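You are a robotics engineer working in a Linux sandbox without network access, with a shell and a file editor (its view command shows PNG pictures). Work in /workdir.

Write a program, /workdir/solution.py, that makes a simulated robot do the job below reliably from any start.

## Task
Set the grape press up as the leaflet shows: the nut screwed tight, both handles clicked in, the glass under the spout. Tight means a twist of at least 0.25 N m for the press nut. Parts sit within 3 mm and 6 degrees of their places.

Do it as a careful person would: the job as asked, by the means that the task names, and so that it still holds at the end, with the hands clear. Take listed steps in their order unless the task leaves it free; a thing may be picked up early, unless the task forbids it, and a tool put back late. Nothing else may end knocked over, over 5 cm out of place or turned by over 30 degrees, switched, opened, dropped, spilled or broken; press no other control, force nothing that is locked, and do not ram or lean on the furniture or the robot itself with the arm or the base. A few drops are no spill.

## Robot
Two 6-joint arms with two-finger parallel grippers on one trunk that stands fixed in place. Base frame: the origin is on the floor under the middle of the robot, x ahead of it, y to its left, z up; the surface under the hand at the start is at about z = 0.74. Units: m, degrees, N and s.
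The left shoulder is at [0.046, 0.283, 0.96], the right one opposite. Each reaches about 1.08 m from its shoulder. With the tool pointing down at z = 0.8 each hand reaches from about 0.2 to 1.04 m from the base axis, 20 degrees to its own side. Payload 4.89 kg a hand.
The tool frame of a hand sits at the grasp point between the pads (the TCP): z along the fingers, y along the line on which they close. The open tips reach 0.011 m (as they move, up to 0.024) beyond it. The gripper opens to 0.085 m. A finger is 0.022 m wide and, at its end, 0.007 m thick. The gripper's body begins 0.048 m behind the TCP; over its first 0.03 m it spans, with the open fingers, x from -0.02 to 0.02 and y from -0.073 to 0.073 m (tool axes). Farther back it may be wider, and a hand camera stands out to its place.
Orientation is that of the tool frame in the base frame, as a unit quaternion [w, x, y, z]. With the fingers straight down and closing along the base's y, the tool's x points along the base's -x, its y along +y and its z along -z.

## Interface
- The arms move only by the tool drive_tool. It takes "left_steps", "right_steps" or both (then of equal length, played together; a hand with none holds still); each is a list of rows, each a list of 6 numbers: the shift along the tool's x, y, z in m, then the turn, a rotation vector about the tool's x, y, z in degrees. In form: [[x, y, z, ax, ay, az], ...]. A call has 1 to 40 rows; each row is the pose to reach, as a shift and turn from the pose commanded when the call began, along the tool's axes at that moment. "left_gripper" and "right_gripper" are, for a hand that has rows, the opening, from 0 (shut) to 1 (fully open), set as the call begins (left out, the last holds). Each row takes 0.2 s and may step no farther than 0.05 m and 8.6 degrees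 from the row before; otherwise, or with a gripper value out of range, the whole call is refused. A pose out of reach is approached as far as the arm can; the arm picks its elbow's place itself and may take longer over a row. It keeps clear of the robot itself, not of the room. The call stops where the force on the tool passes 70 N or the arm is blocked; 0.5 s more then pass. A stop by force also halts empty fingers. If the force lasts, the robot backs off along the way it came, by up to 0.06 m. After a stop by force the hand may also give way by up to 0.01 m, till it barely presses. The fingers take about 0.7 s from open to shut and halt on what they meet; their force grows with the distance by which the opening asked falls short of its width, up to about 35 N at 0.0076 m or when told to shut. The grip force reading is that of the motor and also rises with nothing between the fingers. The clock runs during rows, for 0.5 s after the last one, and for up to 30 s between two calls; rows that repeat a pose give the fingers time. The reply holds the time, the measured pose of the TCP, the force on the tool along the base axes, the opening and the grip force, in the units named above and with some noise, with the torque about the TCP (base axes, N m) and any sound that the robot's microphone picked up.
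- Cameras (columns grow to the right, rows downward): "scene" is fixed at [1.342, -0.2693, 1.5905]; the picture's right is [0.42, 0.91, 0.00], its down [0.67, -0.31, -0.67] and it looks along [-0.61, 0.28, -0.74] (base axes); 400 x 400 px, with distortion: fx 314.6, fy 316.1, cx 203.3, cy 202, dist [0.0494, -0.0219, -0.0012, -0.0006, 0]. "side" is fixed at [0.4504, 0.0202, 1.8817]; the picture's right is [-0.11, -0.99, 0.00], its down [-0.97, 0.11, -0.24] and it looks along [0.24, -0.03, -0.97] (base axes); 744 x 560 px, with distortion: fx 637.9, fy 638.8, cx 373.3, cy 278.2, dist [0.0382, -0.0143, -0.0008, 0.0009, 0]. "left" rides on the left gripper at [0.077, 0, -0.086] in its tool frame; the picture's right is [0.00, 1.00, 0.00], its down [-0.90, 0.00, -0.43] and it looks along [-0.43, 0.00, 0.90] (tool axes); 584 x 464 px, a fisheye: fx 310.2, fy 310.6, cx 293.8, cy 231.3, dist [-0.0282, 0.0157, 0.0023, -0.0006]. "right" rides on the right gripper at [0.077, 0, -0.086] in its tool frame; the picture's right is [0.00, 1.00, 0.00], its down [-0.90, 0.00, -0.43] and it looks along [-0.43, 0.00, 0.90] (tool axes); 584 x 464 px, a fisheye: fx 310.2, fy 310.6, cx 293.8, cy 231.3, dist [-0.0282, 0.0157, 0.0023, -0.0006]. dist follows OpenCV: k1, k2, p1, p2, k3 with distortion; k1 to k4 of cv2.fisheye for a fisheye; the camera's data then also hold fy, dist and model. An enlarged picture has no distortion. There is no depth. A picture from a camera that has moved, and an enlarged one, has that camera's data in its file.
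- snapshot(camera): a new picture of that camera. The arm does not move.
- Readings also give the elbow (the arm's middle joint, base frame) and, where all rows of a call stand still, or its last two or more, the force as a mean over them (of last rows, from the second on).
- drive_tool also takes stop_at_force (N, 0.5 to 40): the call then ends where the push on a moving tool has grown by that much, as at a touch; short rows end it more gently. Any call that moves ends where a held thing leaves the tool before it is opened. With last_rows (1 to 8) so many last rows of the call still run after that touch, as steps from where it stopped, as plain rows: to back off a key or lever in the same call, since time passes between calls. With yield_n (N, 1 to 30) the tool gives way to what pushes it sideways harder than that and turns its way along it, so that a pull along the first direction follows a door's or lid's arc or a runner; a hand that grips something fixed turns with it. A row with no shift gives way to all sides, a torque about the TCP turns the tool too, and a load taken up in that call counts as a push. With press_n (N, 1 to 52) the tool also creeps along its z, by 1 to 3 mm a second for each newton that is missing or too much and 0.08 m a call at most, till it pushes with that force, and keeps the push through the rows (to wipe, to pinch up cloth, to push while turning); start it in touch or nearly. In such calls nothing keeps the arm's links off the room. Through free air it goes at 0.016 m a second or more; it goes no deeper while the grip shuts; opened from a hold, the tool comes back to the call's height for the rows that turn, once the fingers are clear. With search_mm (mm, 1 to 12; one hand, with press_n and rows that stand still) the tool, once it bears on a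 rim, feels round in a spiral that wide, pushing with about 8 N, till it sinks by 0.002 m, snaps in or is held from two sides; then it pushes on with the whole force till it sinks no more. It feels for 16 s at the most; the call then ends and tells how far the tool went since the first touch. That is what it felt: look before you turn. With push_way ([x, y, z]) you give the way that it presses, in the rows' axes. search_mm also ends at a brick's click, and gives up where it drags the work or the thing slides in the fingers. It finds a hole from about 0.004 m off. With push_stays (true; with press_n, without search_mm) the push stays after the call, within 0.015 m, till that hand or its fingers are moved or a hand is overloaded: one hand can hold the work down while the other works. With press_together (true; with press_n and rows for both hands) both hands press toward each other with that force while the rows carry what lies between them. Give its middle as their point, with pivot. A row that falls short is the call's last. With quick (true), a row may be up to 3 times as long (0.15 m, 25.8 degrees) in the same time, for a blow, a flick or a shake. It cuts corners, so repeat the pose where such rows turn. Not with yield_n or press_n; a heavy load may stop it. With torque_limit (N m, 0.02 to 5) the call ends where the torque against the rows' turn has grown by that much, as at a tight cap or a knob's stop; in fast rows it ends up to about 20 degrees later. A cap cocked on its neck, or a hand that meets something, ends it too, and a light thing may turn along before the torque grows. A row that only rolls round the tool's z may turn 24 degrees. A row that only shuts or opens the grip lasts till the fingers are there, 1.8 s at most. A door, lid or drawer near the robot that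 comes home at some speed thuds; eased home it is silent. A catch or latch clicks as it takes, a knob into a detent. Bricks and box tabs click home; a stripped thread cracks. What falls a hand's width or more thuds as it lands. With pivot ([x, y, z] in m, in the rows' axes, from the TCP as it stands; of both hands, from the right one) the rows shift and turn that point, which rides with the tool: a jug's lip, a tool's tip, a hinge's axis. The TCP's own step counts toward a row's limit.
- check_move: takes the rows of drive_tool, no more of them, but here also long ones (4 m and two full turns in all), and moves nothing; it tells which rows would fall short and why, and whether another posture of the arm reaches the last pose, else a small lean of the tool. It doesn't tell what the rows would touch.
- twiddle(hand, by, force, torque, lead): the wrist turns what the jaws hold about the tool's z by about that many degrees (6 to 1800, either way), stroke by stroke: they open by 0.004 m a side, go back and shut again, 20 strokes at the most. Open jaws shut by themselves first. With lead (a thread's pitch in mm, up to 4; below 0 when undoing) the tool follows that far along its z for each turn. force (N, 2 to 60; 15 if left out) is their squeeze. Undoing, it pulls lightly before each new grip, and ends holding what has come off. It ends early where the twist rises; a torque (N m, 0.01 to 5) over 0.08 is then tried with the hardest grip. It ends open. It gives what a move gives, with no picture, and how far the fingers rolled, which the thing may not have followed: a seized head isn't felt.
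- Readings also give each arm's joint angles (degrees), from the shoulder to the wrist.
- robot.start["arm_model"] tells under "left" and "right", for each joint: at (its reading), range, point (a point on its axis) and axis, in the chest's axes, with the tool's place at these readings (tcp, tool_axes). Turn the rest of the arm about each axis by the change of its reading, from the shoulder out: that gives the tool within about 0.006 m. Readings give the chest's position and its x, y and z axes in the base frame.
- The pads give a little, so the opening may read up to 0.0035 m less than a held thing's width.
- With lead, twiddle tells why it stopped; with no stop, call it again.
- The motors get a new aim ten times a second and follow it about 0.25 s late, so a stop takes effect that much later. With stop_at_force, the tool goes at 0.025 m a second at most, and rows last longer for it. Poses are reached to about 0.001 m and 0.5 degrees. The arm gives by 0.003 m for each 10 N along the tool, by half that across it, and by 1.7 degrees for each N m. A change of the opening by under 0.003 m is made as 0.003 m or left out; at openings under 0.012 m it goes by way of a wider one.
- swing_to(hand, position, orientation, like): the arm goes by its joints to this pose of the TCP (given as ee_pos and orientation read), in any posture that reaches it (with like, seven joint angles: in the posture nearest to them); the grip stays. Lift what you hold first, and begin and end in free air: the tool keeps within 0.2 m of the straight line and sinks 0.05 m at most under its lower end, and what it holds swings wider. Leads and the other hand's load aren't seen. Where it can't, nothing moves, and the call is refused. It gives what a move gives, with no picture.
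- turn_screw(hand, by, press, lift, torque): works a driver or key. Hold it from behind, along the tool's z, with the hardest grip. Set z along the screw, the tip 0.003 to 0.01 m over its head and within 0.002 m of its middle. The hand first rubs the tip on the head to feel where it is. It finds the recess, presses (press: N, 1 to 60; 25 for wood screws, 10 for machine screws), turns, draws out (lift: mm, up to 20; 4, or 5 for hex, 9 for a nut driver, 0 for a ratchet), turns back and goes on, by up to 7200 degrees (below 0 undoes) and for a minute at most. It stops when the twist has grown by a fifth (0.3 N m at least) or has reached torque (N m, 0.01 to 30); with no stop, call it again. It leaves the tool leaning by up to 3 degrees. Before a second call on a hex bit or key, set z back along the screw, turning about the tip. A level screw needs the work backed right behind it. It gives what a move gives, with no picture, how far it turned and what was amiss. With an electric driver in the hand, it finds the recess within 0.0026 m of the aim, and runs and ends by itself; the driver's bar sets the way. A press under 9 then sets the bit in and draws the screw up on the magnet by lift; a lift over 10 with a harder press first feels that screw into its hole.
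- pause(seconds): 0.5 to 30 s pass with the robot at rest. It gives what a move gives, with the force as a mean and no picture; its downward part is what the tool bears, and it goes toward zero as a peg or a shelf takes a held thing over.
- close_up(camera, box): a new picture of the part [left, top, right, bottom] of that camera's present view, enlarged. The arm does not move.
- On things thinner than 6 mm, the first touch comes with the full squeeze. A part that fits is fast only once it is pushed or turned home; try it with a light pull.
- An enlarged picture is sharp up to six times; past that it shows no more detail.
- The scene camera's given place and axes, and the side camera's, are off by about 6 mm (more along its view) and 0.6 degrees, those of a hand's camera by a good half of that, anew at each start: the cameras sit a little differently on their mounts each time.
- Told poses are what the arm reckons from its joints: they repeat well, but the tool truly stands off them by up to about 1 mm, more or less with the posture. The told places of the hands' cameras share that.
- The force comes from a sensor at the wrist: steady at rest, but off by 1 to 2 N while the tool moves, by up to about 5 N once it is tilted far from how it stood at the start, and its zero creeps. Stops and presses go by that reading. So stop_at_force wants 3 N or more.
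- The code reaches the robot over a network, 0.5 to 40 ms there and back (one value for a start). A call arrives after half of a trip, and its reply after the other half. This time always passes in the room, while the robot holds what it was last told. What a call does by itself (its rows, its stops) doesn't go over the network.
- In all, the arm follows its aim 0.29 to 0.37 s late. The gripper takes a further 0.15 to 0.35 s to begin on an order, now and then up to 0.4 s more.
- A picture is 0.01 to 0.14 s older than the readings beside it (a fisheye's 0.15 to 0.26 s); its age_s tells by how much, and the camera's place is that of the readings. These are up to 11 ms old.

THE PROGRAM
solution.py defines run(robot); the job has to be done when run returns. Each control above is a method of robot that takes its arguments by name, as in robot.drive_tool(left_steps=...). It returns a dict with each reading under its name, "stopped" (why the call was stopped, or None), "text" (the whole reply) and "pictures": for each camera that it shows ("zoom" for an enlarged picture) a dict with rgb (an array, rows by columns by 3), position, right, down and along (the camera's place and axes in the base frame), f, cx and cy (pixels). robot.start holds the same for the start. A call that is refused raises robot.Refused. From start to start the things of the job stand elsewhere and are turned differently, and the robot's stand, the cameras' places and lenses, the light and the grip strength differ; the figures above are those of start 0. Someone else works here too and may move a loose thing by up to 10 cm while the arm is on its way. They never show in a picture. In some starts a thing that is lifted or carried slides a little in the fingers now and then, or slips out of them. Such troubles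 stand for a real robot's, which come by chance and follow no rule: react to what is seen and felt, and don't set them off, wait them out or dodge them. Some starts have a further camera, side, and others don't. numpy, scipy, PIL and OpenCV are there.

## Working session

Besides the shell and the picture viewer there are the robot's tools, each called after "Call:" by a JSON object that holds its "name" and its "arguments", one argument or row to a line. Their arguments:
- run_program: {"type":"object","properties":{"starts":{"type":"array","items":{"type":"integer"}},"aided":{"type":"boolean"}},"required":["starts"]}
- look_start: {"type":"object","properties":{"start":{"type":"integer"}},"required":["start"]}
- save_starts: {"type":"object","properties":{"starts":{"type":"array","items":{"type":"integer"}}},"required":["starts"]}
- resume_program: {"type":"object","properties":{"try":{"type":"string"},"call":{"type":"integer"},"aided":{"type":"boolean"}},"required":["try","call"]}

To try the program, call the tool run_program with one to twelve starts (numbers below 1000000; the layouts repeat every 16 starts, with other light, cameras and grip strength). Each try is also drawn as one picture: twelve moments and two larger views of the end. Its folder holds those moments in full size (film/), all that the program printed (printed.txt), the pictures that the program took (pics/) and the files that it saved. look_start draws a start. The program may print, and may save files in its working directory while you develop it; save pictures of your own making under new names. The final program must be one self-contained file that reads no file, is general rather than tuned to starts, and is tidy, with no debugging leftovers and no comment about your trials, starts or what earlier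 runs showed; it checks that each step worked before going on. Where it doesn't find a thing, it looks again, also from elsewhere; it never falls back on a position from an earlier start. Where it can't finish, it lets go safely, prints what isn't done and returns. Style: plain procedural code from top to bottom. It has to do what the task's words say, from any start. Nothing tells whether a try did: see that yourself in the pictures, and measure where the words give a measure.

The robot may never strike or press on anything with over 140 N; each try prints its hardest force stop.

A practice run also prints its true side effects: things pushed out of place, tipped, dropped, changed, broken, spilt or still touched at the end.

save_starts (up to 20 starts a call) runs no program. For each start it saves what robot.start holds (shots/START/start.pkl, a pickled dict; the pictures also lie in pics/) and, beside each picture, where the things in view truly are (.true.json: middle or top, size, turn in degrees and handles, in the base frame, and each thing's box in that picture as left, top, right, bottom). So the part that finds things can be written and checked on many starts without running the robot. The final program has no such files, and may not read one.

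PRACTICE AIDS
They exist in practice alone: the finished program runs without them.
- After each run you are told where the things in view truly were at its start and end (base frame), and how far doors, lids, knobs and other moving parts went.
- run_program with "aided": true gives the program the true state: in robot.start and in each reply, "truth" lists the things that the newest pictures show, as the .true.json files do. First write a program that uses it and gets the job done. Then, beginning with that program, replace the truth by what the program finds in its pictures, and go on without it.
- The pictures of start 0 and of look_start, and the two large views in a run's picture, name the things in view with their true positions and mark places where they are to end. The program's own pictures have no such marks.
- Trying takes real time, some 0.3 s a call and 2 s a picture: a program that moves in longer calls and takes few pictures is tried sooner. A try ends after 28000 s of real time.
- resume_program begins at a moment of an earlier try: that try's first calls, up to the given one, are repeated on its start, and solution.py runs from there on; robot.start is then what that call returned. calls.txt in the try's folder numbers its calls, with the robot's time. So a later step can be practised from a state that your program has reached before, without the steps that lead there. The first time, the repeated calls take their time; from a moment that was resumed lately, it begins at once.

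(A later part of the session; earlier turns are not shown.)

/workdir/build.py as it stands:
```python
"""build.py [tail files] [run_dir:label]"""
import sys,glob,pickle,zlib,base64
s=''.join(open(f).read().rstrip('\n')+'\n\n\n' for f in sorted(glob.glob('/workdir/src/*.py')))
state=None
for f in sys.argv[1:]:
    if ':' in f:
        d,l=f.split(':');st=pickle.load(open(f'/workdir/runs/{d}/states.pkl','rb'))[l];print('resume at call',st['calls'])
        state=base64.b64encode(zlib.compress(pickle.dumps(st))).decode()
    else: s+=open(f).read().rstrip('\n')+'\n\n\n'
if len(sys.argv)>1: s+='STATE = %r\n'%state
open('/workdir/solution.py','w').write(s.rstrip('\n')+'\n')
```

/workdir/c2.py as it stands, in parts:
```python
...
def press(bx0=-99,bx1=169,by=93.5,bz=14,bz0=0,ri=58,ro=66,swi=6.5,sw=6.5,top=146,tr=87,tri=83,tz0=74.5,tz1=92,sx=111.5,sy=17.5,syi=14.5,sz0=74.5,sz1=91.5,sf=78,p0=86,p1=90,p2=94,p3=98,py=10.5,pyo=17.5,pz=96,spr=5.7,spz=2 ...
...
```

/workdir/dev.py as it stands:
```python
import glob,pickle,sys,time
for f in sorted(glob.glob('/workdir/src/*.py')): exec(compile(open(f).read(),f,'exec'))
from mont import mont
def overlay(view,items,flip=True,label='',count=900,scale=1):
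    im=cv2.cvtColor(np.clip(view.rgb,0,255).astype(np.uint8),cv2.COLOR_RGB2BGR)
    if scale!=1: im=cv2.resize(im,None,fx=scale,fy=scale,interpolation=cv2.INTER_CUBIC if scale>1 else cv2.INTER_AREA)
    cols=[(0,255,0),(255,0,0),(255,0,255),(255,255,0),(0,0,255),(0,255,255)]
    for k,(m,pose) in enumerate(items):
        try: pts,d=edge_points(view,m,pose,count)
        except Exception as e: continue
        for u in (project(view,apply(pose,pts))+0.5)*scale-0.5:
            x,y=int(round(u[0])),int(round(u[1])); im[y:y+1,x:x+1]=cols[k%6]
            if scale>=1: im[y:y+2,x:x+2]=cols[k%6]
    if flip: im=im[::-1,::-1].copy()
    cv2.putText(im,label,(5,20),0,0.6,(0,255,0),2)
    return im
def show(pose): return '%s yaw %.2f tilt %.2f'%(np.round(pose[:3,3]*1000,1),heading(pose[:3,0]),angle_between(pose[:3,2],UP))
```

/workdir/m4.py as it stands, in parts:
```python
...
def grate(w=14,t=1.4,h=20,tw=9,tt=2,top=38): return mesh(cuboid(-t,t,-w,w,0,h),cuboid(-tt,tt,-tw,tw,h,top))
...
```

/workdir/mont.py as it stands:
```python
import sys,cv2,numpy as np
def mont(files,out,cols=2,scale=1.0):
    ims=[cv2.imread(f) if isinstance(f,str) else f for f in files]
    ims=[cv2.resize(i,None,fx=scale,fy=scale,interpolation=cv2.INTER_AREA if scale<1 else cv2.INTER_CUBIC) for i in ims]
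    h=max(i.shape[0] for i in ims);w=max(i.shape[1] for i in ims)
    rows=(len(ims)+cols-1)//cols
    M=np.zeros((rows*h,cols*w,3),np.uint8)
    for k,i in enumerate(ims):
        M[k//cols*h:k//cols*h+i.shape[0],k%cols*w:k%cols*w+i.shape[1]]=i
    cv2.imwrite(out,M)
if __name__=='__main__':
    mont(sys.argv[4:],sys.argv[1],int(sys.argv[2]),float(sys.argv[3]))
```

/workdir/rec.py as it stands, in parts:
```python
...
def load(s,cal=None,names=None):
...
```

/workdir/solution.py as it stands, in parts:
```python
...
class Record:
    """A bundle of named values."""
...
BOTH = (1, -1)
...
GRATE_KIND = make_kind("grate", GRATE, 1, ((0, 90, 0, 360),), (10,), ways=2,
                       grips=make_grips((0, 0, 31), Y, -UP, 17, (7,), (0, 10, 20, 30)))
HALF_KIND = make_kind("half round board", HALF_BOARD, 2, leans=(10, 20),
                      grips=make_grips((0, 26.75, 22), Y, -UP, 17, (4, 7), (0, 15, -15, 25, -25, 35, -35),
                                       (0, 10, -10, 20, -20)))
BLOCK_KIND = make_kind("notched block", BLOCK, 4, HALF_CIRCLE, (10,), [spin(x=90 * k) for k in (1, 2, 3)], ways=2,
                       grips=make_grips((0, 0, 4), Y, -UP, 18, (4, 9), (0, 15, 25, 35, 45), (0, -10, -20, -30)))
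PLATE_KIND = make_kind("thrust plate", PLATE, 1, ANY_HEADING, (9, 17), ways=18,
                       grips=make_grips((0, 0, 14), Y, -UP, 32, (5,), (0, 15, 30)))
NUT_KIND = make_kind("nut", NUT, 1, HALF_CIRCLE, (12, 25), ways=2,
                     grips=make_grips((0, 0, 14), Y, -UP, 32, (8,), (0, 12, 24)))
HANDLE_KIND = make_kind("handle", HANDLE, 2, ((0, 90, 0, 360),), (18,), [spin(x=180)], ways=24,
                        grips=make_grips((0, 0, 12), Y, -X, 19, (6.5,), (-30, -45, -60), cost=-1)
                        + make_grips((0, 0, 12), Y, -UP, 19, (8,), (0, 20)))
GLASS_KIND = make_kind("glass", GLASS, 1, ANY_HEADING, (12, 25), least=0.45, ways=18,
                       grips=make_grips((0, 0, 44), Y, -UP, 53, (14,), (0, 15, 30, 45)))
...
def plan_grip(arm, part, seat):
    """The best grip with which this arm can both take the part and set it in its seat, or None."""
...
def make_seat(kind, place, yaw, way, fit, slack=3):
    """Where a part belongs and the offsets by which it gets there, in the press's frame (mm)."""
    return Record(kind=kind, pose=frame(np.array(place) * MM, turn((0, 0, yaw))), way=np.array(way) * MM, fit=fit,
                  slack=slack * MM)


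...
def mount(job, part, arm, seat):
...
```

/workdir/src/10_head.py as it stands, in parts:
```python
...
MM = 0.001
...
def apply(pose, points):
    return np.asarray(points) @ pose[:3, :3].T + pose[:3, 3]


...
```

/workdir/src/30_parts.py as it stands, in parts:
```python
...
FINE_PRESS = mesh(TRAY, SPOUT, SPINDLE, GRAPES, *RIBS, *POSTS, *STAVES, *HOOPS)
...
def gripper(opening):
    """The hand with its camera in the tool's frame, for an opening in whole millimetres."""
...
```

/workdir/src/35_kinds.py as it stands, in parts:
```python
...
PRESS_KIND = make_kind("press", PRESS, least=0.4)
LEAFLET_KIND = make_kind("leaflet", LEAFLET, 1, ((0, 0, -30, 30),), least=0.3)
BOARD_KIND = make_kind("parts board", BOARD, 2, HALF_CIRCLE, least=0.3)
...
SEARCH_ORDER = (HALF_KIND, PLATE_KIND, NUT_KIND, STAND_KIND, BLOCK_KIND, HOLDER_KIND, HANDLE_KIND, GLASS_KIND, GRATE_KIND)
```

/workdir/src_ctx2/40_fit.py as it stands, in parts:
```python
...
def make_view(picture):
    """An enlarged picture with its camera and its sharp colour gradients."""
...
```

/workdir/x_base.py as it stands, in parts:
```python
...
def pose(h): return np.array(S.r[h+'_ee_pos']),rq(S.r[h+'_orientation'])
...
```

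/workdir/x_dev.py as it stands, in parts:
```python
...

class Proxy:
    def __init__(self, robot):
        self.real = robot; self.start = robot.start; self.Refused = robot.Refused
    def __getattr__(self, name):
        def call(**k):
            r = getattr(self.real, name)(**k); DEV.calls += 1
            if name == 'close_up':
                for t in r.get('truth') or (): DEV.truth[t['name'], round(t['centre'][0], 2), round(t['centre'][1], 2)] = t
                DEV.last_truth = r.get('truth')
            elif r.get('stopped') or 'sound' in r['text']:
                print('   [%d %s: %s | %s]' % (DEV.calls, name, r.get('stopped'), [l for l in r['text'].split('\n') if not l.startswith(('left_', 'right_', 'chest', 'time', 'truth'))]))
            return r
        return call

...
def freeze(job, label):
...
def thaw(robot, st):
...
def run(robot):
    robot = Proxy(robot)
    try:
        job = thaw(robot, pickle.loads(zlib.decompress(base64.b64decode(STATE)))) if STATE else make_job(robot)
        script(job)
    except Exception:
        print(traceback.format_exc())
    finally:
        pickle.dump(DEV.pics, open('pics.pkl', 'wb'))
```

Call:
{"name": "run_program", "arguments": {
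  "starts": [0,1,2,6],
  "aided": true
}}

```text
start 0: the program ran to its end; ended at 140 s after 69 calls; force stops 0; side effects: none; picture: runs/011_start0/film.png
truly, at the start (base frame, m): grape press middle [0.666, -0.011, 0.853], turned 177.0 degrees; half round board middle [0.611, 0.258, 0.759], turned 96.0 degrees; half round board middle [0.622, -0.211, 0.764], turned -40.0 degrees; notched block middle [0.823, 0.386, 0.761], turned 0.0 degrees; notched block middle [0.761, -0.249, 0.761], turned 66.0 degrees; notched block middle [0.819, 0.333, 0.761], turned -172.0 degrees; notched block middle [0.908, -0.163, 0.761], turned 131.0 degrees; thrust plate middle [0.635, 0.381, 0.761], turned -88.0 degrees; brass grate middle [0.78, -0.352, 0.771], turned -90.0 degrees; tasting glass middle [0.618, -0.375, 0.773], turned -168.0 degrees; press nut middle [0.857, -0.39, 0.764], turned -173.0 degrees; press handle middle [0.919, 0.285, 0.761], turned 116.0 degrees; press handle middle [0.88, 0.233, 0.761], turned 163.0 degrees; pale press parts board middle [0.785, 0.278, 0.754], turned -89.0 degrees; dark press parts board middle [0.78, -0.282, 0.752], turned -90.0 degrees
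truly, at the end (base frame, m): grape press middle [0.666, -0.011, 0.853], turned 177.0 degrees; half round board middle [0.611, 0.258, 0.759], turned 96.0 degrees; half round board middle [0.622, -0.211, 0.764], turned -40.0 degrees; notched block middle [0.823, 0.386, 0.761], turned 0.0 degrees; notched block middle [0.761, -0.249, 0.761], turned 66.0 degrees; notched block middle [0.819, 0.333, 0.761], turned -172.0 degrees; notched block middle [0.908, -0.163, 0.761], turned 131.0 degrees; thrust plate middle [0.635, 0.381, 0.761], turned -88.0 degrees; brass grate middle [0.78, -0.352, 0.771], turned -90.0 degrees; tasting glass middle [0.618, -0.375, 0.773], turned -168.0 degrees; press nut middle [0.857, -0.39, 0.764], turned -173.0 degrees; press handle middle [0.919, 0.285, 0.761], turned 116.0 degrees; press handle middle [0.88, 0.233, 0.761], turned 163.0 degrees
   (pic 0 call 4 t=10)
   (pic 1 call 6 t=13)
   (pic 2 call 8 t=15)
   (pic 3 call 10 t=17)
   (pic 4 call 12 t=20)
   (pic 5 call 14 t=22)
   (pic 6 call 16 t=24)
   (pic 7 call 19 t=29)
   (pic 8 call 21 t=31)
   (pic 9 call 23 t=33)
   (pic 10 call 25 t=35)
   (pic 11 call 27 t=37)
   (pic 12 call 29 t=40)
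   (pic 13 call 32 t=49)
solution.py:887: RuntimeWarning: Mean of empty slice.
  chosen.sort(key=lambda k: rolls[k] * np.sign(rolls[chosen].mean() - here))
  ret = ret.dtype.type(ret / rcount)
   (pic 14 call 34 t=51)
   (pic 15 call 36 t=54)
   (pic 16 call 38 t=59)
   (pic 17 call 41 t=67)
   (pic 18 call 43 t=70)
   (pic 19 call 45 t=76)
   (pic 20 call 48 t=82)
calibration left [0.67 0.63 0.61 0.64 0.64 0.65 0.69]
   (pic 21 call 51 t=92)
   (pic 22 call 53 t=94)
   (pic 23 call 55 t=97)
   (pic 24 call 57 t=102)
   (pic 25 call 60 t=110)
   (pic 26 call 63 t=119)
   (pic 27 call 66 t=130)
   (pic 28 call 68 t=135)
calibration right [0.62 0.6  0.63 0.6  0.64 0.6  0.67]
found half round board [643.4 260.4 752.5] yaw 95.9 tilt 13.3 0.79
found half round board [ 605.5 -234.4  747.4] yaw -40.4 tilt 9.5 0.79
found thrust plate [637.9 380.2 751.5] yaw 0.6 tilt 16.8 0.7
found nut [ 857.3 -390.7  751.6] yaw 7.2 tilt 0.6 0.71
found stand [804.5 357.9 751.8] yaw -0.1 tilt 0.0 0.84
found stand [874.8 308.5 751.8] yaw -0.5 tilt 0.0 0.8
found notched block [823.3 385.4 761.1] yaw -0.1 tilt 4.9 0.83
found notched block [818.5 332.  761.5] yaw 7.6 tilt 7.2 0.83
found notched block [ 761.1 -249.2  760.5] yaw 66.0 tilt 0.7 0.82
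found notched block [ 908.9 -162.9  759.6] yaw 131.2 tilt 2.1 0.81
found grate's holder [ 780.3 -352.4  751. ] yaw 90.0 tilt 0.0 0.72
found handle [879.9 231.5 760.9] yaw -173.7 tilt 89.9 0.84
found handle [920.2 285.2 753.3] yaw -82.3 tilt 84.6 0.6
found glass [ 629.5 -375.7  749.5] yaw 6.2 tilt 24.7 0.57
== STATE bearings call 69 t 140.1

start 1: the program ran to its end; ended at 175 s after 86 calls; force stops 0; side effects: none; picture: runs/011_start1/film.png
truly, at the start (base frame, m): grape press middle [0.657, -0.058, 0.853], turned -178.0 degrees; half round board middle [0.625, 0.206, 0.766], turned -103.0 degrees; half round board middle [0.544, -0.263, 0.754], turned 128.0 degrees; notched block middle [0.705, 0.177, 0.761], turned -90.0 degrees; notched block middle [0.681, -0.272, 0.761], turned -118.0 degrees; notched block middle [0.809, 0.186, 0.761], turned 38.0 degrees; notched block middle [0.854, -0.267, 0.761], turned -133.0 degrees; thrust plate middle [0.656, 0.339, 0.762], turned 142.0 degrees; brass grate middle [0.737, -0.401, 0.771], turned -96.0 degrees; tasting glass middle [0.652, -0.393, 0.778], turned -96.0 degrees; press nut middle [0.825, -0.417, 0.764], turned 2.0 degrees; press handle middle [0.883, 0.3, 0.756], turned -11.0 degrees; press handle middle [0.796, 0.301, 0.761], turned -136.0 degrees; pale press parts board middle [0.73, 0.232, 0.754], turned -90.0 degrees; dark press parts board middle [0.743, -0.332, 0.752], turned -96.0 degrees
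truly, at the end (base frame, m): grape press middle [0.657, -0.058, 0.853], turned -178.0 degrees; half round board middle [0.625, 0.206, 0.766], turned -103.0 degrees; half round board middle [0.544, -0.263, 0.754], turned 128.0 degrees; notched block middle [0.705, 0.177, 0.761], turned -90.0 degrees; notched block middle [0.681, -0.272, 0.761], turned -118.0 degrees; notched block middle [0.809, 0.186, 0.761], turned 38.0 degrees; notched block middle [0.854, -0.267, 0.761], turned -133.0 degrees; thrust plate middle [0.656, 0.339, 0.762], turned 142.0 degrees; brass grate middle [0.737, -0.401, 0.771], turned -96.0 degrees; tasting glass middle [0.652, -0.393, 0.778], turned -96.0 degrees; press nut middle [0.825, -0.417, 0.764], turned 2.0 degrees; press handle middle [0.883, 0.3, 0.756], turned -11.0 degrees; press handle middle [0.796, 0.301, 0.761], turned -136.0 degrees
   (pic 0 call 4 t=10)
   (pic 1 call 6 t=13)
   (pic 2 call 8 t=16)
   (pic 3 call 10 t=18)
   (pic 4 call 12 t=20)
   (pic 5 call 14 t=22)
   (pic 6 call 16 t=24)
   (pic 7 call 19 t=29)
   (pic 8 call 21 t=31)
   (pic 9 call 23 t=34)
   (pic 10 call 25 t=36)
   (pic 11 call 27 t=38)
   (pic 12 call 29 t=40)
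   (pic 13 call 32 t=49)
solution.py:887: RuntimeWarning: Mean of empty slice.
  chosen.sort(key=lambda k: rolls[k] * np.sign(rolls[chosen].mean() - here))
  ret = ret.dtype.type(ret / rcount)
   (pic 14 call 34 t=52)
   (pic 15 call 36 t=55)
   (pic 16 call 38 t=58)
   (pic 17 call 40 t=62)
   (pic 18 call 42 t=66)
   (pic 19 call 44 t=72)
   (pic 20 call 47 t=80)
calibration left [0.7  0.68 0.44 0.62 0.63 0.7  0.71]
   (pic 21 call 49 t=83)
   (pic 22 call 51 t=85)
   (pic 23 call 53 t=89)
   (pic 24 call 55 t=92)
   (pic 25 call 57 t=95)
   (pic 26 call 59 t=100)
   (pic 27 call 61 t=106)
   (pic 28 call 64 t=114)
calibration left [0.72 0.65 0.65 0.66 0.63 0.7  0.72]
   (pic 29 call 67 t=123)
   (pic 30 call 69 t=126)
   (pic 31 call 71 t=130)
   (pic 32 call 74 t=136)
   (pic 33 call 77 t=146)
   (pic 34 call 80 t=156)
   (pic 35 call 83 t=165)
   (pic 36 call 85 t=171)
calibration right [0.7  0.68 0.63 0.63 0.66 0.68 0.72]
found half round board [ 568.9 -244.3  739.9] yaw 128.0 tilt 1.3 0.82
found half round board [594.9 212.6 752.6] yaw -103.4 tilt 0.9 0.78
found thrust plate [656.4 338.9 751.8] yaw -0.9 tilt 0.3 0.69
found nut [ 825.1 -416.9  752.1] yaw 1.8 tilt 0.4 0.76
found stand [820.2 261.2 751.8] yaw -0.3 tilt 0.0 0.78
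found stand [750.3 311.7 751.8] yaw -0.3 tilt 0.0 0.77
found notched block [ 681.5 -272.2  760.9] yaw 61.9 tilt 1.7 0.85
found notched block [808.8 185.2 760.7] yaw 38.1 tilt 0.7 0.84
found notched block [ 854.4 -266.4  760.4] yaw 47.3 tilt 6.5 0.82
found notched block [705.5 176.5 760.6] yaw 89.6 tilt 4.3 0.74
found grate's holder [ 737.1 -401.4  751.9] yaw 84.6 tilt 0.0 0.72
found handle [795.3 301.4 761.4] yaw -144.5 tilt 89.5 0.7
found handle [362.4 -50.3 758. ] yaw 99.6 tilt 91.7 0.53
found glass [ 652.6 -393.1  752.1] yaw 2.4 tilt 0.3 0.66
== STATE bearings call 86 t 175.3

start 2: the program ran to its end; ended at 142 s after 69 calls; force stops 0; side effects: none; picture: runs/011_start2/film.png
truly, at the start (base frame, m): grape press middle [0.647, 0.052, 0.853], turned -1.0 degrees; half round board middle [0.497, 0.238, 0.76], turned 46.0 degrees; half round board middle [0.561, -0.135, 0.766], turned -168.0 degrees; notched block middle [0.81, 0.28, 0.761], turned 48.0 degrees; notched block middle [0.803, -0.204, 0.761], turned 92.0 degrees; notched block middle [0.795, 0.4, 0.761], turned 136.0 degrees; notched block middle [0.716, -0.213, 0.761], turned 91.0 degrees; thrust plate middle [0.543, 0.393, 0.762], turned 166.0 degrees; brass grate middle [0.662, -0.299, 0.771], turned -93.0 degrees; tasting glass middle [0.526, -0.31, 0.778], turned -156.0 degrees; press nut middle [0.799, -0.327, 0.764], turned 25.0 degrees; press handle middle [0.691, 0.28, 0.761], turned 165.0 degrees; press handle middle [0.745, 0.252, 0.761], turned -169.0 degrees; dark press parts board middle [0.665, -0.229, 0.752], turned -93.0 degrees; pale press parts board middle [0.68, 0.332, 0.754], turned -90.0 degrees
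truly, at the end (base frame, m): grape press middle [0.647, 0.052, 0.853], turned -1.0 degrees; half round board middle [0.497, 0.238, 0.76], turned 46.0 degrees; half round board middle [0.561, -0.135, 0.766], turned -168.0 degrees; notched block middle [0.81, 0.28, 0.761], turned 48.0 degrees; notched block middle [0.803, -0.204, 0.761], turned 92.0 degrees; notched block middle [0.795, 0.4, 0.761], turned 136.0 degrees; notched block middle [0.716, -0.213, 0.761], turned 91.0 degrees; thrust plate middle [0.543, 0.393, 0.762], turned 166.0 degrees; brass grate middle [0.662, -0.299, 0.771], turned -93.0 degrees; tasting glass middle [0.526, -0.31, 0.778], turned -156.0 degrees; press nut middle [0.799, -0.327, 0.764], turned 25.0 degrees; press handle middle [0.691, 0.28, 0.761], turned 165.0 degrees; press handle middle [0.745, 0.252, 0.761], turned -169.0 degrees; pale press parts board middle [0.68, 0.332, 0.754], turned -90.0 degrees
   (pic 0 call 4 t=10)
   (pic 1 call 6 t=14)
   (pic 2 call 8 t=16)
   (pic 3 call 10 t=18)
   (pic 4 call 12 t=20)
   (pic 5 call 14 t=22)
   (pic 6 call 16 t=25)
   (pic 7 call 19 t=30)
   (pic 8 call 21 t=32)
   (pic 9 call 23 t=34)
   (pic 10 call 25 t=37)
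   (pic 11 call 27 t=39)
   (pic 12 call 29 t=41)
   (pic 13 call 32 t=51)
solution.py:887: RuntimeWarning: Mean of empty slice.
  chosen.sort(key=lambda k: rolls[k] * np.sign(rolls[chosen].mean() - here))
  ret = ret.dtype.type(ret / rcount)
   (pic 14 call 34 t=53)
   (pic 15 call 36 t=57)
   (pic 16 call 39 t=64)
   (pic 17 call 42 t=73)
   (pic 18 call 45 t=83)
   (pic 19 call 48 t=91)
   (pic 20 call 50 t=97)
calibration left [0.64 0.64 0.71 0.69 0.66 0.7  0.7 ]
   (pic 21 call 53 t=106)
   (pic 22 call 55 t=109)
   (pic 23 call 57 t=112)
   (pic 24 call 59 t=117)
   (pic 25 call 62 t=125)
   (pic 26 call 64 t=128)
   (pic 27 call 66 t=131)
   (pic 28 call 68 t=137)
calibration right [0.6  0.61 0.59 0.61 0.68 0.68 0.6 ]
found half round board [ 554.7 -106.2  752.5] yaw -168.3 tilt 0.5 0.82
found half round board [519.9 217.2 750. ] yaw 46.2 tilt 10.0 0.82
found thrust plate [543.  393.  751.5] yaw -2.8 tilt 0.2 0.73
found nut [ 798.5 -327.8  752.5] yaw 25.0 tilt 1.0 0.76
found stand [769.9 361.3 751.8] yaw 0.5 tilt 0.0 0.76
found stand [700.1 411.7 751.7] yaw -0.2 tilt 0.0 0.73
found notched block [ 803.9 -204.7  760.8] yaw 91.9 tilt 4.9 0.89
found notched block [ 714.9 -213.7  760.7] yaw 90.8 tilt 4.6 0.84
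found notched block [809.7 278.8 760.6] yaw 47.4 tilt 1.0 0.84
found notched block [795.1 398.9 761.2] yaw 135.7 tilt 1.8 0.76
found handle [744.4 252.6 761.1] yaw -125.5 tilt 91.4 0.74
found handle [690.5 280.5 760.7] yaw -30.5 tilt 90.3 0.7
found glass [ 525.6 -311.2  752. ] yaw 1.2 tilt 0.6 0.62
== STATE bearings call 69 t 141.5

start 6: the program ran to its end; ended at 133 s after 68 calls; force stops 0; side effects: none; picture: runs/011_start6/film.png
truly, at the start (base frame, m): grape press middle [0.73, 0.1, 0.853], turned -90.0 degrees; half round board middle [0.621, 0.336, 0.766], turned -91.0 degrees; half round board middle [0.607, -0.129, 0.766], turned -147.0 degrees; notched block middle [0.816, 0.47, 0.761], turned 145.0 degrees; notched block middle [0.707, -0.18, 0.761], turned 75.0 degrees; notched block middle [0.885, 0.295, 0.749], turned -101.0 degrees; notched block middle [0.854, -0.109, 0.761], turned 131.0 degrees; thrust plate middle [0.619, 0.469, 0.762], turned -115.0 degrees; brass grate middle [0.737, -0.262, 0.771], turned -90.0 degrees; tasting glass middle [0.603, -0.26, 0.778], turned 37.0 degrees; press nut middle [0.9, -0.243, 0.758], turned -68.0 degrees; press handle middle [0.795, 0.37, 0.761], turned 89.0 degrees; press handle middle [0.822, 0.318, 0.761], turned 76.0 degrees; dark press parts board middle [0.737, -0.192, 0.752], turned -90.0 degrees; pale press parts board middle [0.721, 0.392, 0.754], turned -91.0 degrees
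truly, at the end (base frame, m): grape press middle [0.73, 0.1, 0.853], turned -90.0 degrees; half round board middle [0.621, 0.336, 0.766], turned -91.0 degrees; half round board middle [0.607, -0.129, 0.766], turned -147.0 degrees; notched block middle [0.816, 0.47, 0.761], turned 145.0 degrees; notched block middle [0.707, -0.18, 0.761], turned 75.0 degrees; notched block middle [0.885, 0.295, 0.749], turned -101.0 degrees; notched block middle [0.854, -0.109, 0.761], turned 131.0 degrees; thrust plate middle [0.619, 0.469, 0.762], turned -115.0 degrees; brass grate middle [0.737, -0.262, 0.771], turned -90.0 degrees; tasting glass middle [0.603, -0.26, 0.778], turned 37.0 degrees; press nut middle [0.9, -0.243, 0.758], turned -68.0 degrees; press handle middle [0.795, 0.37, 0.761], turned 89.0 degrees; press handle middle [0.822, 0.318, 0.761], turned 76.0 degrees; pale press parts board middle [0.721, 0.392, 0.754], turned -91.0 degrees
   (pic 0 call 4 t=10)
   (pic 1 call 6 t=13)
   (pic 2 call 8 t=15)
   (pic 3 call 10 t=17)
   (pic 4 call 12 t=20)
   (pic 5 call 14 t=22)
   (pic 6 call 16 t=24)
   (pic 7 call 19 t=30)
   (pic 8 call 21 t=32)
   (pic 9 call 23 t=34)
   (pic 10 call 25 t=37)
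   (pic 11 call 27 t=39)
   (pic 12 call 29 t=41)
   (pic 13 call 32 t=51)
solution.py:887: RuntimeWarning: Mean of empty slice.
  chosen.sort(key=lambda k: rolls[k] * np.sign(rolls[chosen].mean() - here))
  ret = ret.dtype.type(ret / rcount)
   (pic 14 call 34 t=54)
   (pic 15 call 36 t=57)
   (pic 16 call 38 t=62)
   (pic 17 call 41 t=70)
   (pic 18 call 44 t=78)
   (pic 19 call 47 t=86)
   (pic 20 call 49 t=92)
calibration left [0.7  0.66 0.61 0.66 0.71 0.69 0.67]
   (pic 21 call 52 t=100)
   (pic 22 call 54 t=103)
   (pic 23 call 56 t=106)
   (pic 24 call 58 t=110)
   (pic 25 call 60 t=113)
   (pic 26 call 62 t=116)
   (pic 27 call 65 t=124)
   (pic 28 call 67 t=128)
calibration right [0.61 0.73 0.59 0.62 0.6  0.66 0.64]
found half round board [589.5 335.7 752.3] yaw -91.1 tilt 0.8 0.81
found half round board [ 589.8 -103.9  752.5] yaw -147.1 tilt 0.7 0.77
found thrust plate [618.5 468.5 751.3] yaw -1.4 tilt 0.2 0.73
found nut [ 894.3 -244.   746. ] yaw 112.0 tilt 24.8 0.67
found stand [811.5 419.3 751.3] yaw 0.3 tilt 0.0 0.8
found stand [742.6 470.9 751.5] yaw -0.6 tilt 0.0 0.79
found notched block [ 706.2 -180.1  760.3] yaw 75.0 tilt 0.7 0.86
found notched block [815.8 469.2 760.6] yaw 144.9 tilt 1.7 0.83
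found notched block [ 854.4 -109.1  760.4] yaw 130.7 tilt 3.7 0.8
found notched block [583.8 327.  739.8] yaw 88.7 tilt 0.9 0.67
found handle [820.1 316.9 759.7] yaw 60.8 tilt 91.8 0.74
found handle [793.6 369.3 759.2] yaw -83.6 tilt 90.8 0.74
found glass [ 602.7 -259.6  752.4] yaw 2.0 tilt 0.2 0.6
== STATE bearings call 68 t 132.7
```

```bash
cd /workdir && python - <<'E'
p='x_dev.py';s=open(p).read()
s=s.replace("class Proxy:","""say = print
LOG = open('log.txt', 'w')
def print(*a): say(*a, file=LOG, flush=True)

class Proxy:""")
s=s.replace("        print(traceback.format_exc())","        print(traceback.format_exc()); say(traceback.format_exc()[-300:])")
open(p,'w').write(s)
p='src/60_find.py';s=open(p).read()
s=s.replace("""    chosen.sort(key=lambda k: rolls[k] * np.sign(rolls[chosen].mean() - here))
    return [poses[k] for k in chosen]""","""    return [poses[k] for k in sorted(chosen, key=lambda k: rolls[k], reverse=bool(here > rolls[chosen].mean()))]""")
open(p,'w').write(s)
E
cat > x_s2.py <<'E'
def nearest(job, kind, side):
    return max((p for p in job.parts if p.kind is kind and not p.seat and p.pose is not None), key=lambda p: side * p.pose[1, 3])

def script(job):
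    left, right = job.arms
    mount(job, job.grate, right, make_seat(GRATE_KIND, (92.5, 0, 78.3), 0, [(10, 0, 45), (0, 0, 23)], lay))
    freeze(job, 'grate')
    for k, arm in enumerate(job.arms):
        s = BOTH[k]
        mount(job, nearest(job, HALF_KIND, arm.side), arm, make_seat(HALF_KIND, (0, 0, 126), 180 * k, [(0, 14 * s, 45), (0, 0, 25)], lay, 8))
        freeze(job, 'half%d' % k)
E
python build.py x_dev.py x_s2.py 011_start0:bearings
cat > t2.py <<'E'
# offline planner test
import sys,pickle,time
exec(open('solution.py').read().replace("open('log.txt', 'w')","sys.stdout"))
st=pickle.load(open(f'runs/{sys.argv[1]}/states.pkl','rb'))['bearings']
job=thaw(Record(start=None),st)
left,right=job.arms
def test(arm,part,seat):
    t=time.time();p=plan_grip(arm,part,seat)
    print(part.kind.name,arm.name,p and (round(p.merit,2),round(p.grip.cost,2),p.grip.pose[:3,2].round(2),(p.grip.pose[:3,3]*1000).round(0)),'%.1f s'%(time.time()-t))
if job.grate.pose is not None: test(right,job.grate,make_seat(GRATE_KIND, (92.5, 0, 78.3), 0, [(10, 0, 45), (0, 0, 23)], lay))
for k,arm in enumerate(job.arms):
  for j in (0,1):
    test(arm,nearest(job,HALF_KIND,arm.side),make_seat(HALF_KIND, (0, 0, 126), 180 * j, [(0, 14 * BOTH[j], 45), (0, 0, 25)], lay, 8))
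for p in job.parts:
    if p.pose is None: continue
    arm=left if p.pose[1,3]>job.press.pose[1,3] else right
    if p.kind is BLOCK_KIND:
        for s in BOTH: test(arm,p,make_seat(BLOCK_KIND,(27*s,0,157),90,[(0,0,30),(0,0,11)],lay))
    if p.kind is PLATE_KIND: test(arm,p,make_seat(PLATE_KIND,(0,0,178),0,[(0,0,70),(0,0,53)],lay))
    if p.kind is NUT_KIND: test(arm,p,make_seat(NUT_KIND,(0,0,222),0,[(0,0,30),(0,0,9)],lay))
    if p.kind is GLASS_KIND: test(arm,p,make_seat(GLASS_KIND,(133,0,14),0,[(20,0,25),(12,0,2)],lay))
    if p.kind is HANDLE_KIND:
        for s in BOTH: test(arm,p,make_seat(HANDLE_KIND,(48*s,0,234),0,[(0,0,35),(0,0,19)],lay))
E
OMP_NUM_THREADS=1 python t2.py 011_start0;  OMP_NUM_THREADS=1 python t2.py 011_start2
```

```text
resume at call 69
grate right (0.34, 0.0, array([ 0.,  0., -1.]), array([ 0.,  0., 48.])) 0.2 s
half round board left (np.float64(-2.23), 1.85, array([-0.26,  0.  , -0.97]), array([25., 27., 41.])) 0.6 s
half round board left (np.float64(-2.25), 1.85, array([ 0.26,  0.  , -0.97]), array([-25.,  27.,  41.])) 0.7 s
half round board right (np.float64(-2.28), 1.85, array([ 0.26,  0.  , -0.97]), array([-25.,  27.,  41.])) 0.8 s
half round board right (np.float64(-2.18), 1.85, array([ 0.26,  0.  , -0.97]), array([-25.,  27.,  41.])) 0.7 s
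thrust plate left (0.52, 0.0, array([ 0.,  0., -1.]), array([ 0.,  0., 33.])) 0.3 s
nut right (0.47, 0.0, array([ 0.,  0., -1.]), array([ 0.,  0., 30.])) 0.1 s
notched block left (np.float64(-1.58), 1.85, array([-0.26,  0.  , -0.97]), array([25.,  0., 21.])) 0.5 s
notched block left (np.float64(-1.59), 1.88, array([ 0.,  0., -1.]), array([30.,  0., 19.])) 0.4 s
notched block left (np.float64(-1.62), 1.85, array([-0.26,  0.  , -0.97]), array([25.,  0., 21.])) 0.4 s
notched block left (np.float64(-1.69), 1.85, array([-0.26,  0.  , -0.97]), array([25.,  0., 21.])) 0.4 s
notched block right (np.float64(-1.65), 1.85, array([-0.26,  0.  , -0.97]), array([25.,  0., 21.])) 0.4 s
notched block right (np.float64(-1.65), 1.88, array([ 0.,  0., -1.]), array([30.,  0., 19.])) 0.4 s
notched block right (np.float64(-1.7), 1.88, array([ 0.,  0., -1.]), array([30.,  0., 19.])) 0.4 s
notched block right (np.float64(-1.7), 1.88, array([ 0.,  0., -1.]), array([30.,  0., 19.])) 0.4 s
handle left (np.float64(0.14), 0.2, array([-0.87,  0.  , -0.5 ]), array([20.,  0., 18.])) 0.6 s
handle left (np.float64(0.14), 0.2, array([-0.87,  0.  , -0.5 ]), array([20.,  0., 18.])) 0.5 s
handle left None 1.4 s
handle left None 1.2 s
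glass right (0.48, 0.0, array([ 0.,  0., -1.]), array([ 0.,  0., 51.])) 0.5 s
half round board left (np.float64(-2.14), 1.85, array([-0.26,  0.  , -0.97]), array([25., 27., 41.])) 0.8 s
half round board left (np.float64(-2.27), 1.85, array([ 0.26,  0.  , -0.97]), array([-25.,  27.,  41.])) 0.8 s
half round board right (np.float64(-2.29), 1.85, array([ 0.26,  0.  , -0.97]), array([-25.,  27.,  41.])) 0.7 s
half round board right (np.float64(-2.09), 1.85, array([ 0.26,  0.  , -0.97]), array([-25.,  27.,  41.])) 0.6 s
thrust plate left (0.52, 0.0, array([ 0.,  0., -1.]), array([ 0.,  0., 33.])) 0.3 s
nut right (0.44, 0.0, array([ 0.,  0., -1.]), array([ 0.,  0., 30.])) 0.0 s
notched block right (np.float64(-1.75), 1.85, array([-0.26,  0.  , -0.97]), array([25.,  0., 21.])) 0.4 s
notched block right (np.float64(-1.74), 1.85, array([-0.26,  0.  , -0.97]), array([25.,  0., 21.])) 0.4 s
notched block right (np.float64(-1.74), 1.85, array([-0.26,  0.  , -0.97]), array([25.,  0., 21.])) 0.4 s
notched block right (np.float64(-1.74), 1.85, array([-0.26,  0.  , -0.97]), array([25.,  0., 21.])) 0.4 s
notched block left (np.float64(-1.65), 1.88, array([ 0.,  0., -1.]), array([30.,  0., 19.])) 0.4 s
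notched block left (np.float64(-1.65), 1.88, array([ 0.,  0., -1.]), array([30.,  0., 19.])) 0.4 s
notched block left (np.float64(-1.66), 1.88, array([ 0.,  0., -1.]), array([30.,  0., 19.])) 0.4 s
notched block left (np.float64(-1.66), 1.88, array([ 0.,  0., -1.]), array([30.,  0., 19.])) 0.4 s
handle left (np.float64(0.09), 0.2, array([-0.87,  0.  , -0.5 ]), array([20.,  0., 18.])) 0.6 s
handle left (np.float64(0.09), 0.2, array([-0.87,  0.  , -0.5 ]), array([20.,  0., 18.])) 0.6 s
handle left (np.float64(0.16), 0.2, array([-0.87,  0.  , -0.5 ]), array([20.,  0., 18.])) 0.6 s
handle left (np.float64(0.16), 0.2, array([-0.87,  0.  , -0.5 ]), array([20.,  0., 18.])) 0.6 s
glass right (0.27, 0.0, array([ 0.,  0., -1.]), array([ 0.,  0., 51.])) 0.5 s
```

Call:
{"name": "resume_program", "arguments": {
  "try": "runs/011_start0",
  "call": 69,
  "aided": true
}}

```text
start 0: the program ran to its end; ended at 207 s after 31 calls; force stops 0; side effects: none; picture: runs/012_start0/film.png
truly, at the start (base frame, m): grape press middle [0.666, -0.011, 0.853], turned 177.0 degrees; half round board middle [0.611, 0.258, 0.759], turned 96.0 degrees; half round board middle [0.622, -0.211, 0.764], turned -40.0 degrees; notched block middle [0.823, 0.386, 0.761], turned 0.0 degrees; notched block middle [0.761, -0.249, 0.761], turned 66.0 degrees; notched block middle [0.819, 0.333, 0.761], turned -172.0 degrees; notched block middle [0.908, -0.163, 0.761], turned 131.0 degrees; thrust plate middle [0.635, 0.381, 0.761], turned -88.0 degrees; brass grate middle [0.78, -0.352, 0.771], turned -90.0 degrees; tasting glass middle [0.618, -0.375, 0.773], turned -168.0 degrees; press nut middle [0.857, -0.39, 0.764], turned -173.0 degrees; press handle middle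 [0.919, 0.285, 0.761], turned 116.0 degrees; press handle middle [0.88, 0.233, 0.761], turned 163.0 degrees; pale press parts board middle [0.785, 0.278, 0.754], turned -89.0 degrees; dark press parts board middle [0.78, -0.282, 0.752], turned -90.0 degrees
truly, at the end (base frame, m): grape press middle [0.666, -0.011, 0.853], turned 177.0 degrees; half round board middle [0.603, 0.161, 0.754], turned 87.0 degrees; half round board middle [0.622, -0.211, 0.764], turned -40.0 degrees; notched block middle [0.823, 0.386, 0.761], turned 0.0 degrees; notched block middle [0.761, -0.249, 0.761], turned 66.0 degrees; notched block middle [0.819, 0.333, 0.761], turned -172.0 degrees; notched block middle [0.908, -0.163, 0.761], turned 131.0 degrees; thrust plate middle [0.635, 0.381, 0.761], turned -88.0 degrees; brass grate middle [0.609, -0.008, 0.837], turned -2.0 degrees; tasting glass middle [0.618, -0.375, 0.773], turned -168.0 degrees; press nut middle [0.857, -0.39, 0.764], turned -173.0 degrees; press handle middle [0.919, 0.285, 0.761], turned 116.0 degrees; press handle middle [0.88, 0.233, 0.761], turned 163.0 degrees; pale press parts board middle [0.785, 0.278, 0.754], turned -89.0 degrees
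^^^^^^^^^^^^^^^^^^^^^^^^^^^^^^^^^^^^^^^^^^^^^^^
  File "solution.py", line 1176, in mount
    take(arm, part, plan, views)
    ~~~~^^^^^^^^^^^^^^^^^^^^^^^^
  File "solution.py", line 1077, in take
    raise RuntimeError(f"the {part.kind.name} has moved")
RuntimeError: the half round board has moved
```

```bash
cd /workdir && cat runs/012_start0/log.txt | cut -c1-260 | head -60
cat > pv.py <<'E'
"""pv.py run pic... : pictures of a run with the program's belief (just after the picture) drawn in"""
from dev import *
np.set_printoptions(suppress=True,linewidth=200)
KINDS={k.name:k for k in (PRESS_KIND, LEAFLET_KIND, BOARD_KIND) + SEARCH_ORDER}
def pics(run): return pickle.load(open(f'/workdir/runs/{run}/pics.pkl','rb'))
def view(p):
    v=make_view(dict(rgb=cv2.imdecode(p['jpg'],1),right=p['camera'][:3,0],down=p['camera'][:3,1],along=p['camera'][:3,2],position=p['camera'][:3,3],f=p['f'],cx=p['centre'][0],cy=p['centre'][1]))
    v.tool=p['tool'];v.screens=apply(v.tool,gripper(round(p['opening']/MM)).screens);v.p=p
    return v
if __name__=='__main__':
    P=pics(sys.argv[1]);ims=[]
    args=[a for a in sys.argv[2:] if a[0]!='+'];raw='+raw' in sys.argv
    for i in map(int,args):
        v=view(P[i]);things=P[min(i+1,len(P)-1) if '+next' in sys.argv else i]['things']
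        ims.append(overlay(v,[] if raw else [(FINE_PRESS if n=='press' else KINDS[n].model,pose) for n,pose in things if n not in('parts board',)],label=str(i),count=500))
    n=len(ims);mont(ims,'v/a.png',2 if n<=4 else 3 if n<=9 else 4,1 if n<=4 else 0.7 if n<=9 else 0.5)
E
python pv.py 012_start0 0 2 3 4 5 6 7 8 9
```

```text
   (pic 0 call 71 t=144)
   (pic 1 call 73 t=149)
examined grate [ 779.9 -352.4  752.6] yaw 88.0 tilt 0.3 [0.62 0.52]
plan 0.34 0.0 [[-1.0, 0.0, 0.0, 0.0], [0.0, 1.0, 0.0, 0.0], [0.0, 0.0, -1.0, 0.048]]
   (pic 2 call 76 t=157)
before taking [ 779.7 -352.4  751.8] yaw -90.5 tilt 1.4 0.6
grip 0.0179 35.1 [ 0.1 -0.2  0.3]
   (pic 3 call 82 t=171)
in hand [-2.1 -0.2  3.9  0.1 -0.7  0.7] 0.82
press [ 0.3  0.4  0.1 -0.   0.   0.2] 0.59
   (pic 4 call 84 t=172)
in hand [-1.1  0.2  2.4  0.2  1.1  0.5] 0.84
press [-0.1 -0.2  0.2  0.   0.   0. ] 0.53
   [86 drive_tool: stopped in row 15 (right hand): the force on the tool changed by as much as was asked; the commanded pose now lies on the row's line, as far along as the tool got | ["right joints allow a turn about the tool's z of: [140.0, -200.0]", "stoppe
touch 11.5 [ 0.  -0.8 -0.1] stopped in row 15 (right hand): the force on the tool changed by as much as was asked; the commanded pose now lies on the row's line, as far along as the tool got
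   [87 drive_tool: stopped in row 2 (right hand): it sank and bears again, or is held from two sides; the commanded pose is now the measured one | ["right joints allow a turn about the tool's z of: [140.0, -200.0]", 'the right tool went since the first touch: 
search -6.9 time: 183.6
left_ee_pos: [0.4501, 0.52, 1.0701]
left_orientation: [-0.003, -0.292, 0.957, 0.0]
left_wrist_force: [0.0, -0.3, 0.3]
left_mean force: [0.07, -0.24, 0.35]
left_torque: [0.05, -0.02, 0.0]
left_grip_width: 0.085
left_gripper_force: 0.0
left_joint angles: [-33.8, -14.5, 0.0, 113.1, 98.3, 90.1, 0.2]
left_elbow: [-0.025, 0.3551, 1.371]
right_ee_pos: [0.609, -0.0078, 0.8664]
right_orientation: [0.007, 0.017, 1.0, 0.003]
right_wrist_force: [-0.2, 0.1, 1.1]
right_mean force: [-0.33, -0.3, 5.76]
right_torque: [0.0, -0.05, 0.01]
right_grip_width: 0.0179
right_gripper_force: 35.2
right_joint angles: [25.7, 33.8, 0.0, 88.0, 122.6, 90.1, 27.6]
right_elbow: [0.2701, -0.311, 1.313]
right joints allow a turn about the tool's z of: [140.0, -200.0]
the right tool went since the first touch: [0.0029, -0.0008, -0.0182]
chest position: [0.0, 0.0, 0.9599]
chest axes: [[1.0, 0.0, 0.0], [0.0, 1.0, 0.0], [0.0, 0.0, 1.0]]
stopped in row 2 (right hand): it sank and bears again, or is held from two sides; the commanded pose is now the measured one
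   (pic 5 call 91 t=189)
   (pic 6 call 93 t=192)
examined grate [609.   -7.9 819. ] yaw -2.1 tilt 1.1 [0.6  0.48]
MOUNTED grate [92.6  0.1 78.8] yaw -179.2 tilt 1.1
== STATE grate call 93 t 192.2
   (pic 7 call 96 t=201)
   (pic 8 call 98 t=205)
examined half round board [643.3 260.8 752.7] yaw 96.0 tilt 13.6 [0.75 0.68]
plan -2.23 1.85 [[0.966, -0.0, -0.259, 0.025], [0.0, -1.0, 0.0, 0.027], [-0.259, -0.0, -0.966, 0.041]]
   (pic 9 call 100 t=207)
before taking [643.3 260.8 752.8] yaw 96.1 tilt 13.6 0.21
Traceback (most recent call last):
  File "solution.py", line 1274, in run
    script(job)
    ~~~~~~^^^^^
  File "solution.py", line 1290, in script
    mount(job, nearest(job, HALF_KIND, arm.side), arm, make_seat(HALF_KIND, (0, 0, 126), 180 * k, [(0, 14 * s, 45), (0, 0, 25)], lay, 8))
    ~~~~~^^^^^^^^^^^^^^^^^^^^^^^^^^^^^^^^^^^^^^^^^^^^^^^^^^^^^^^^^^^^^^^^^^^^^^^^^^^^^^^^^^^^^^^^^^^^^^^^^^^^^^^^^^^^^^^^^^^^^^^^^^^^^^^^
  File "solution.py", line 1176, in mount
    take(arm, part, plan, views)
```

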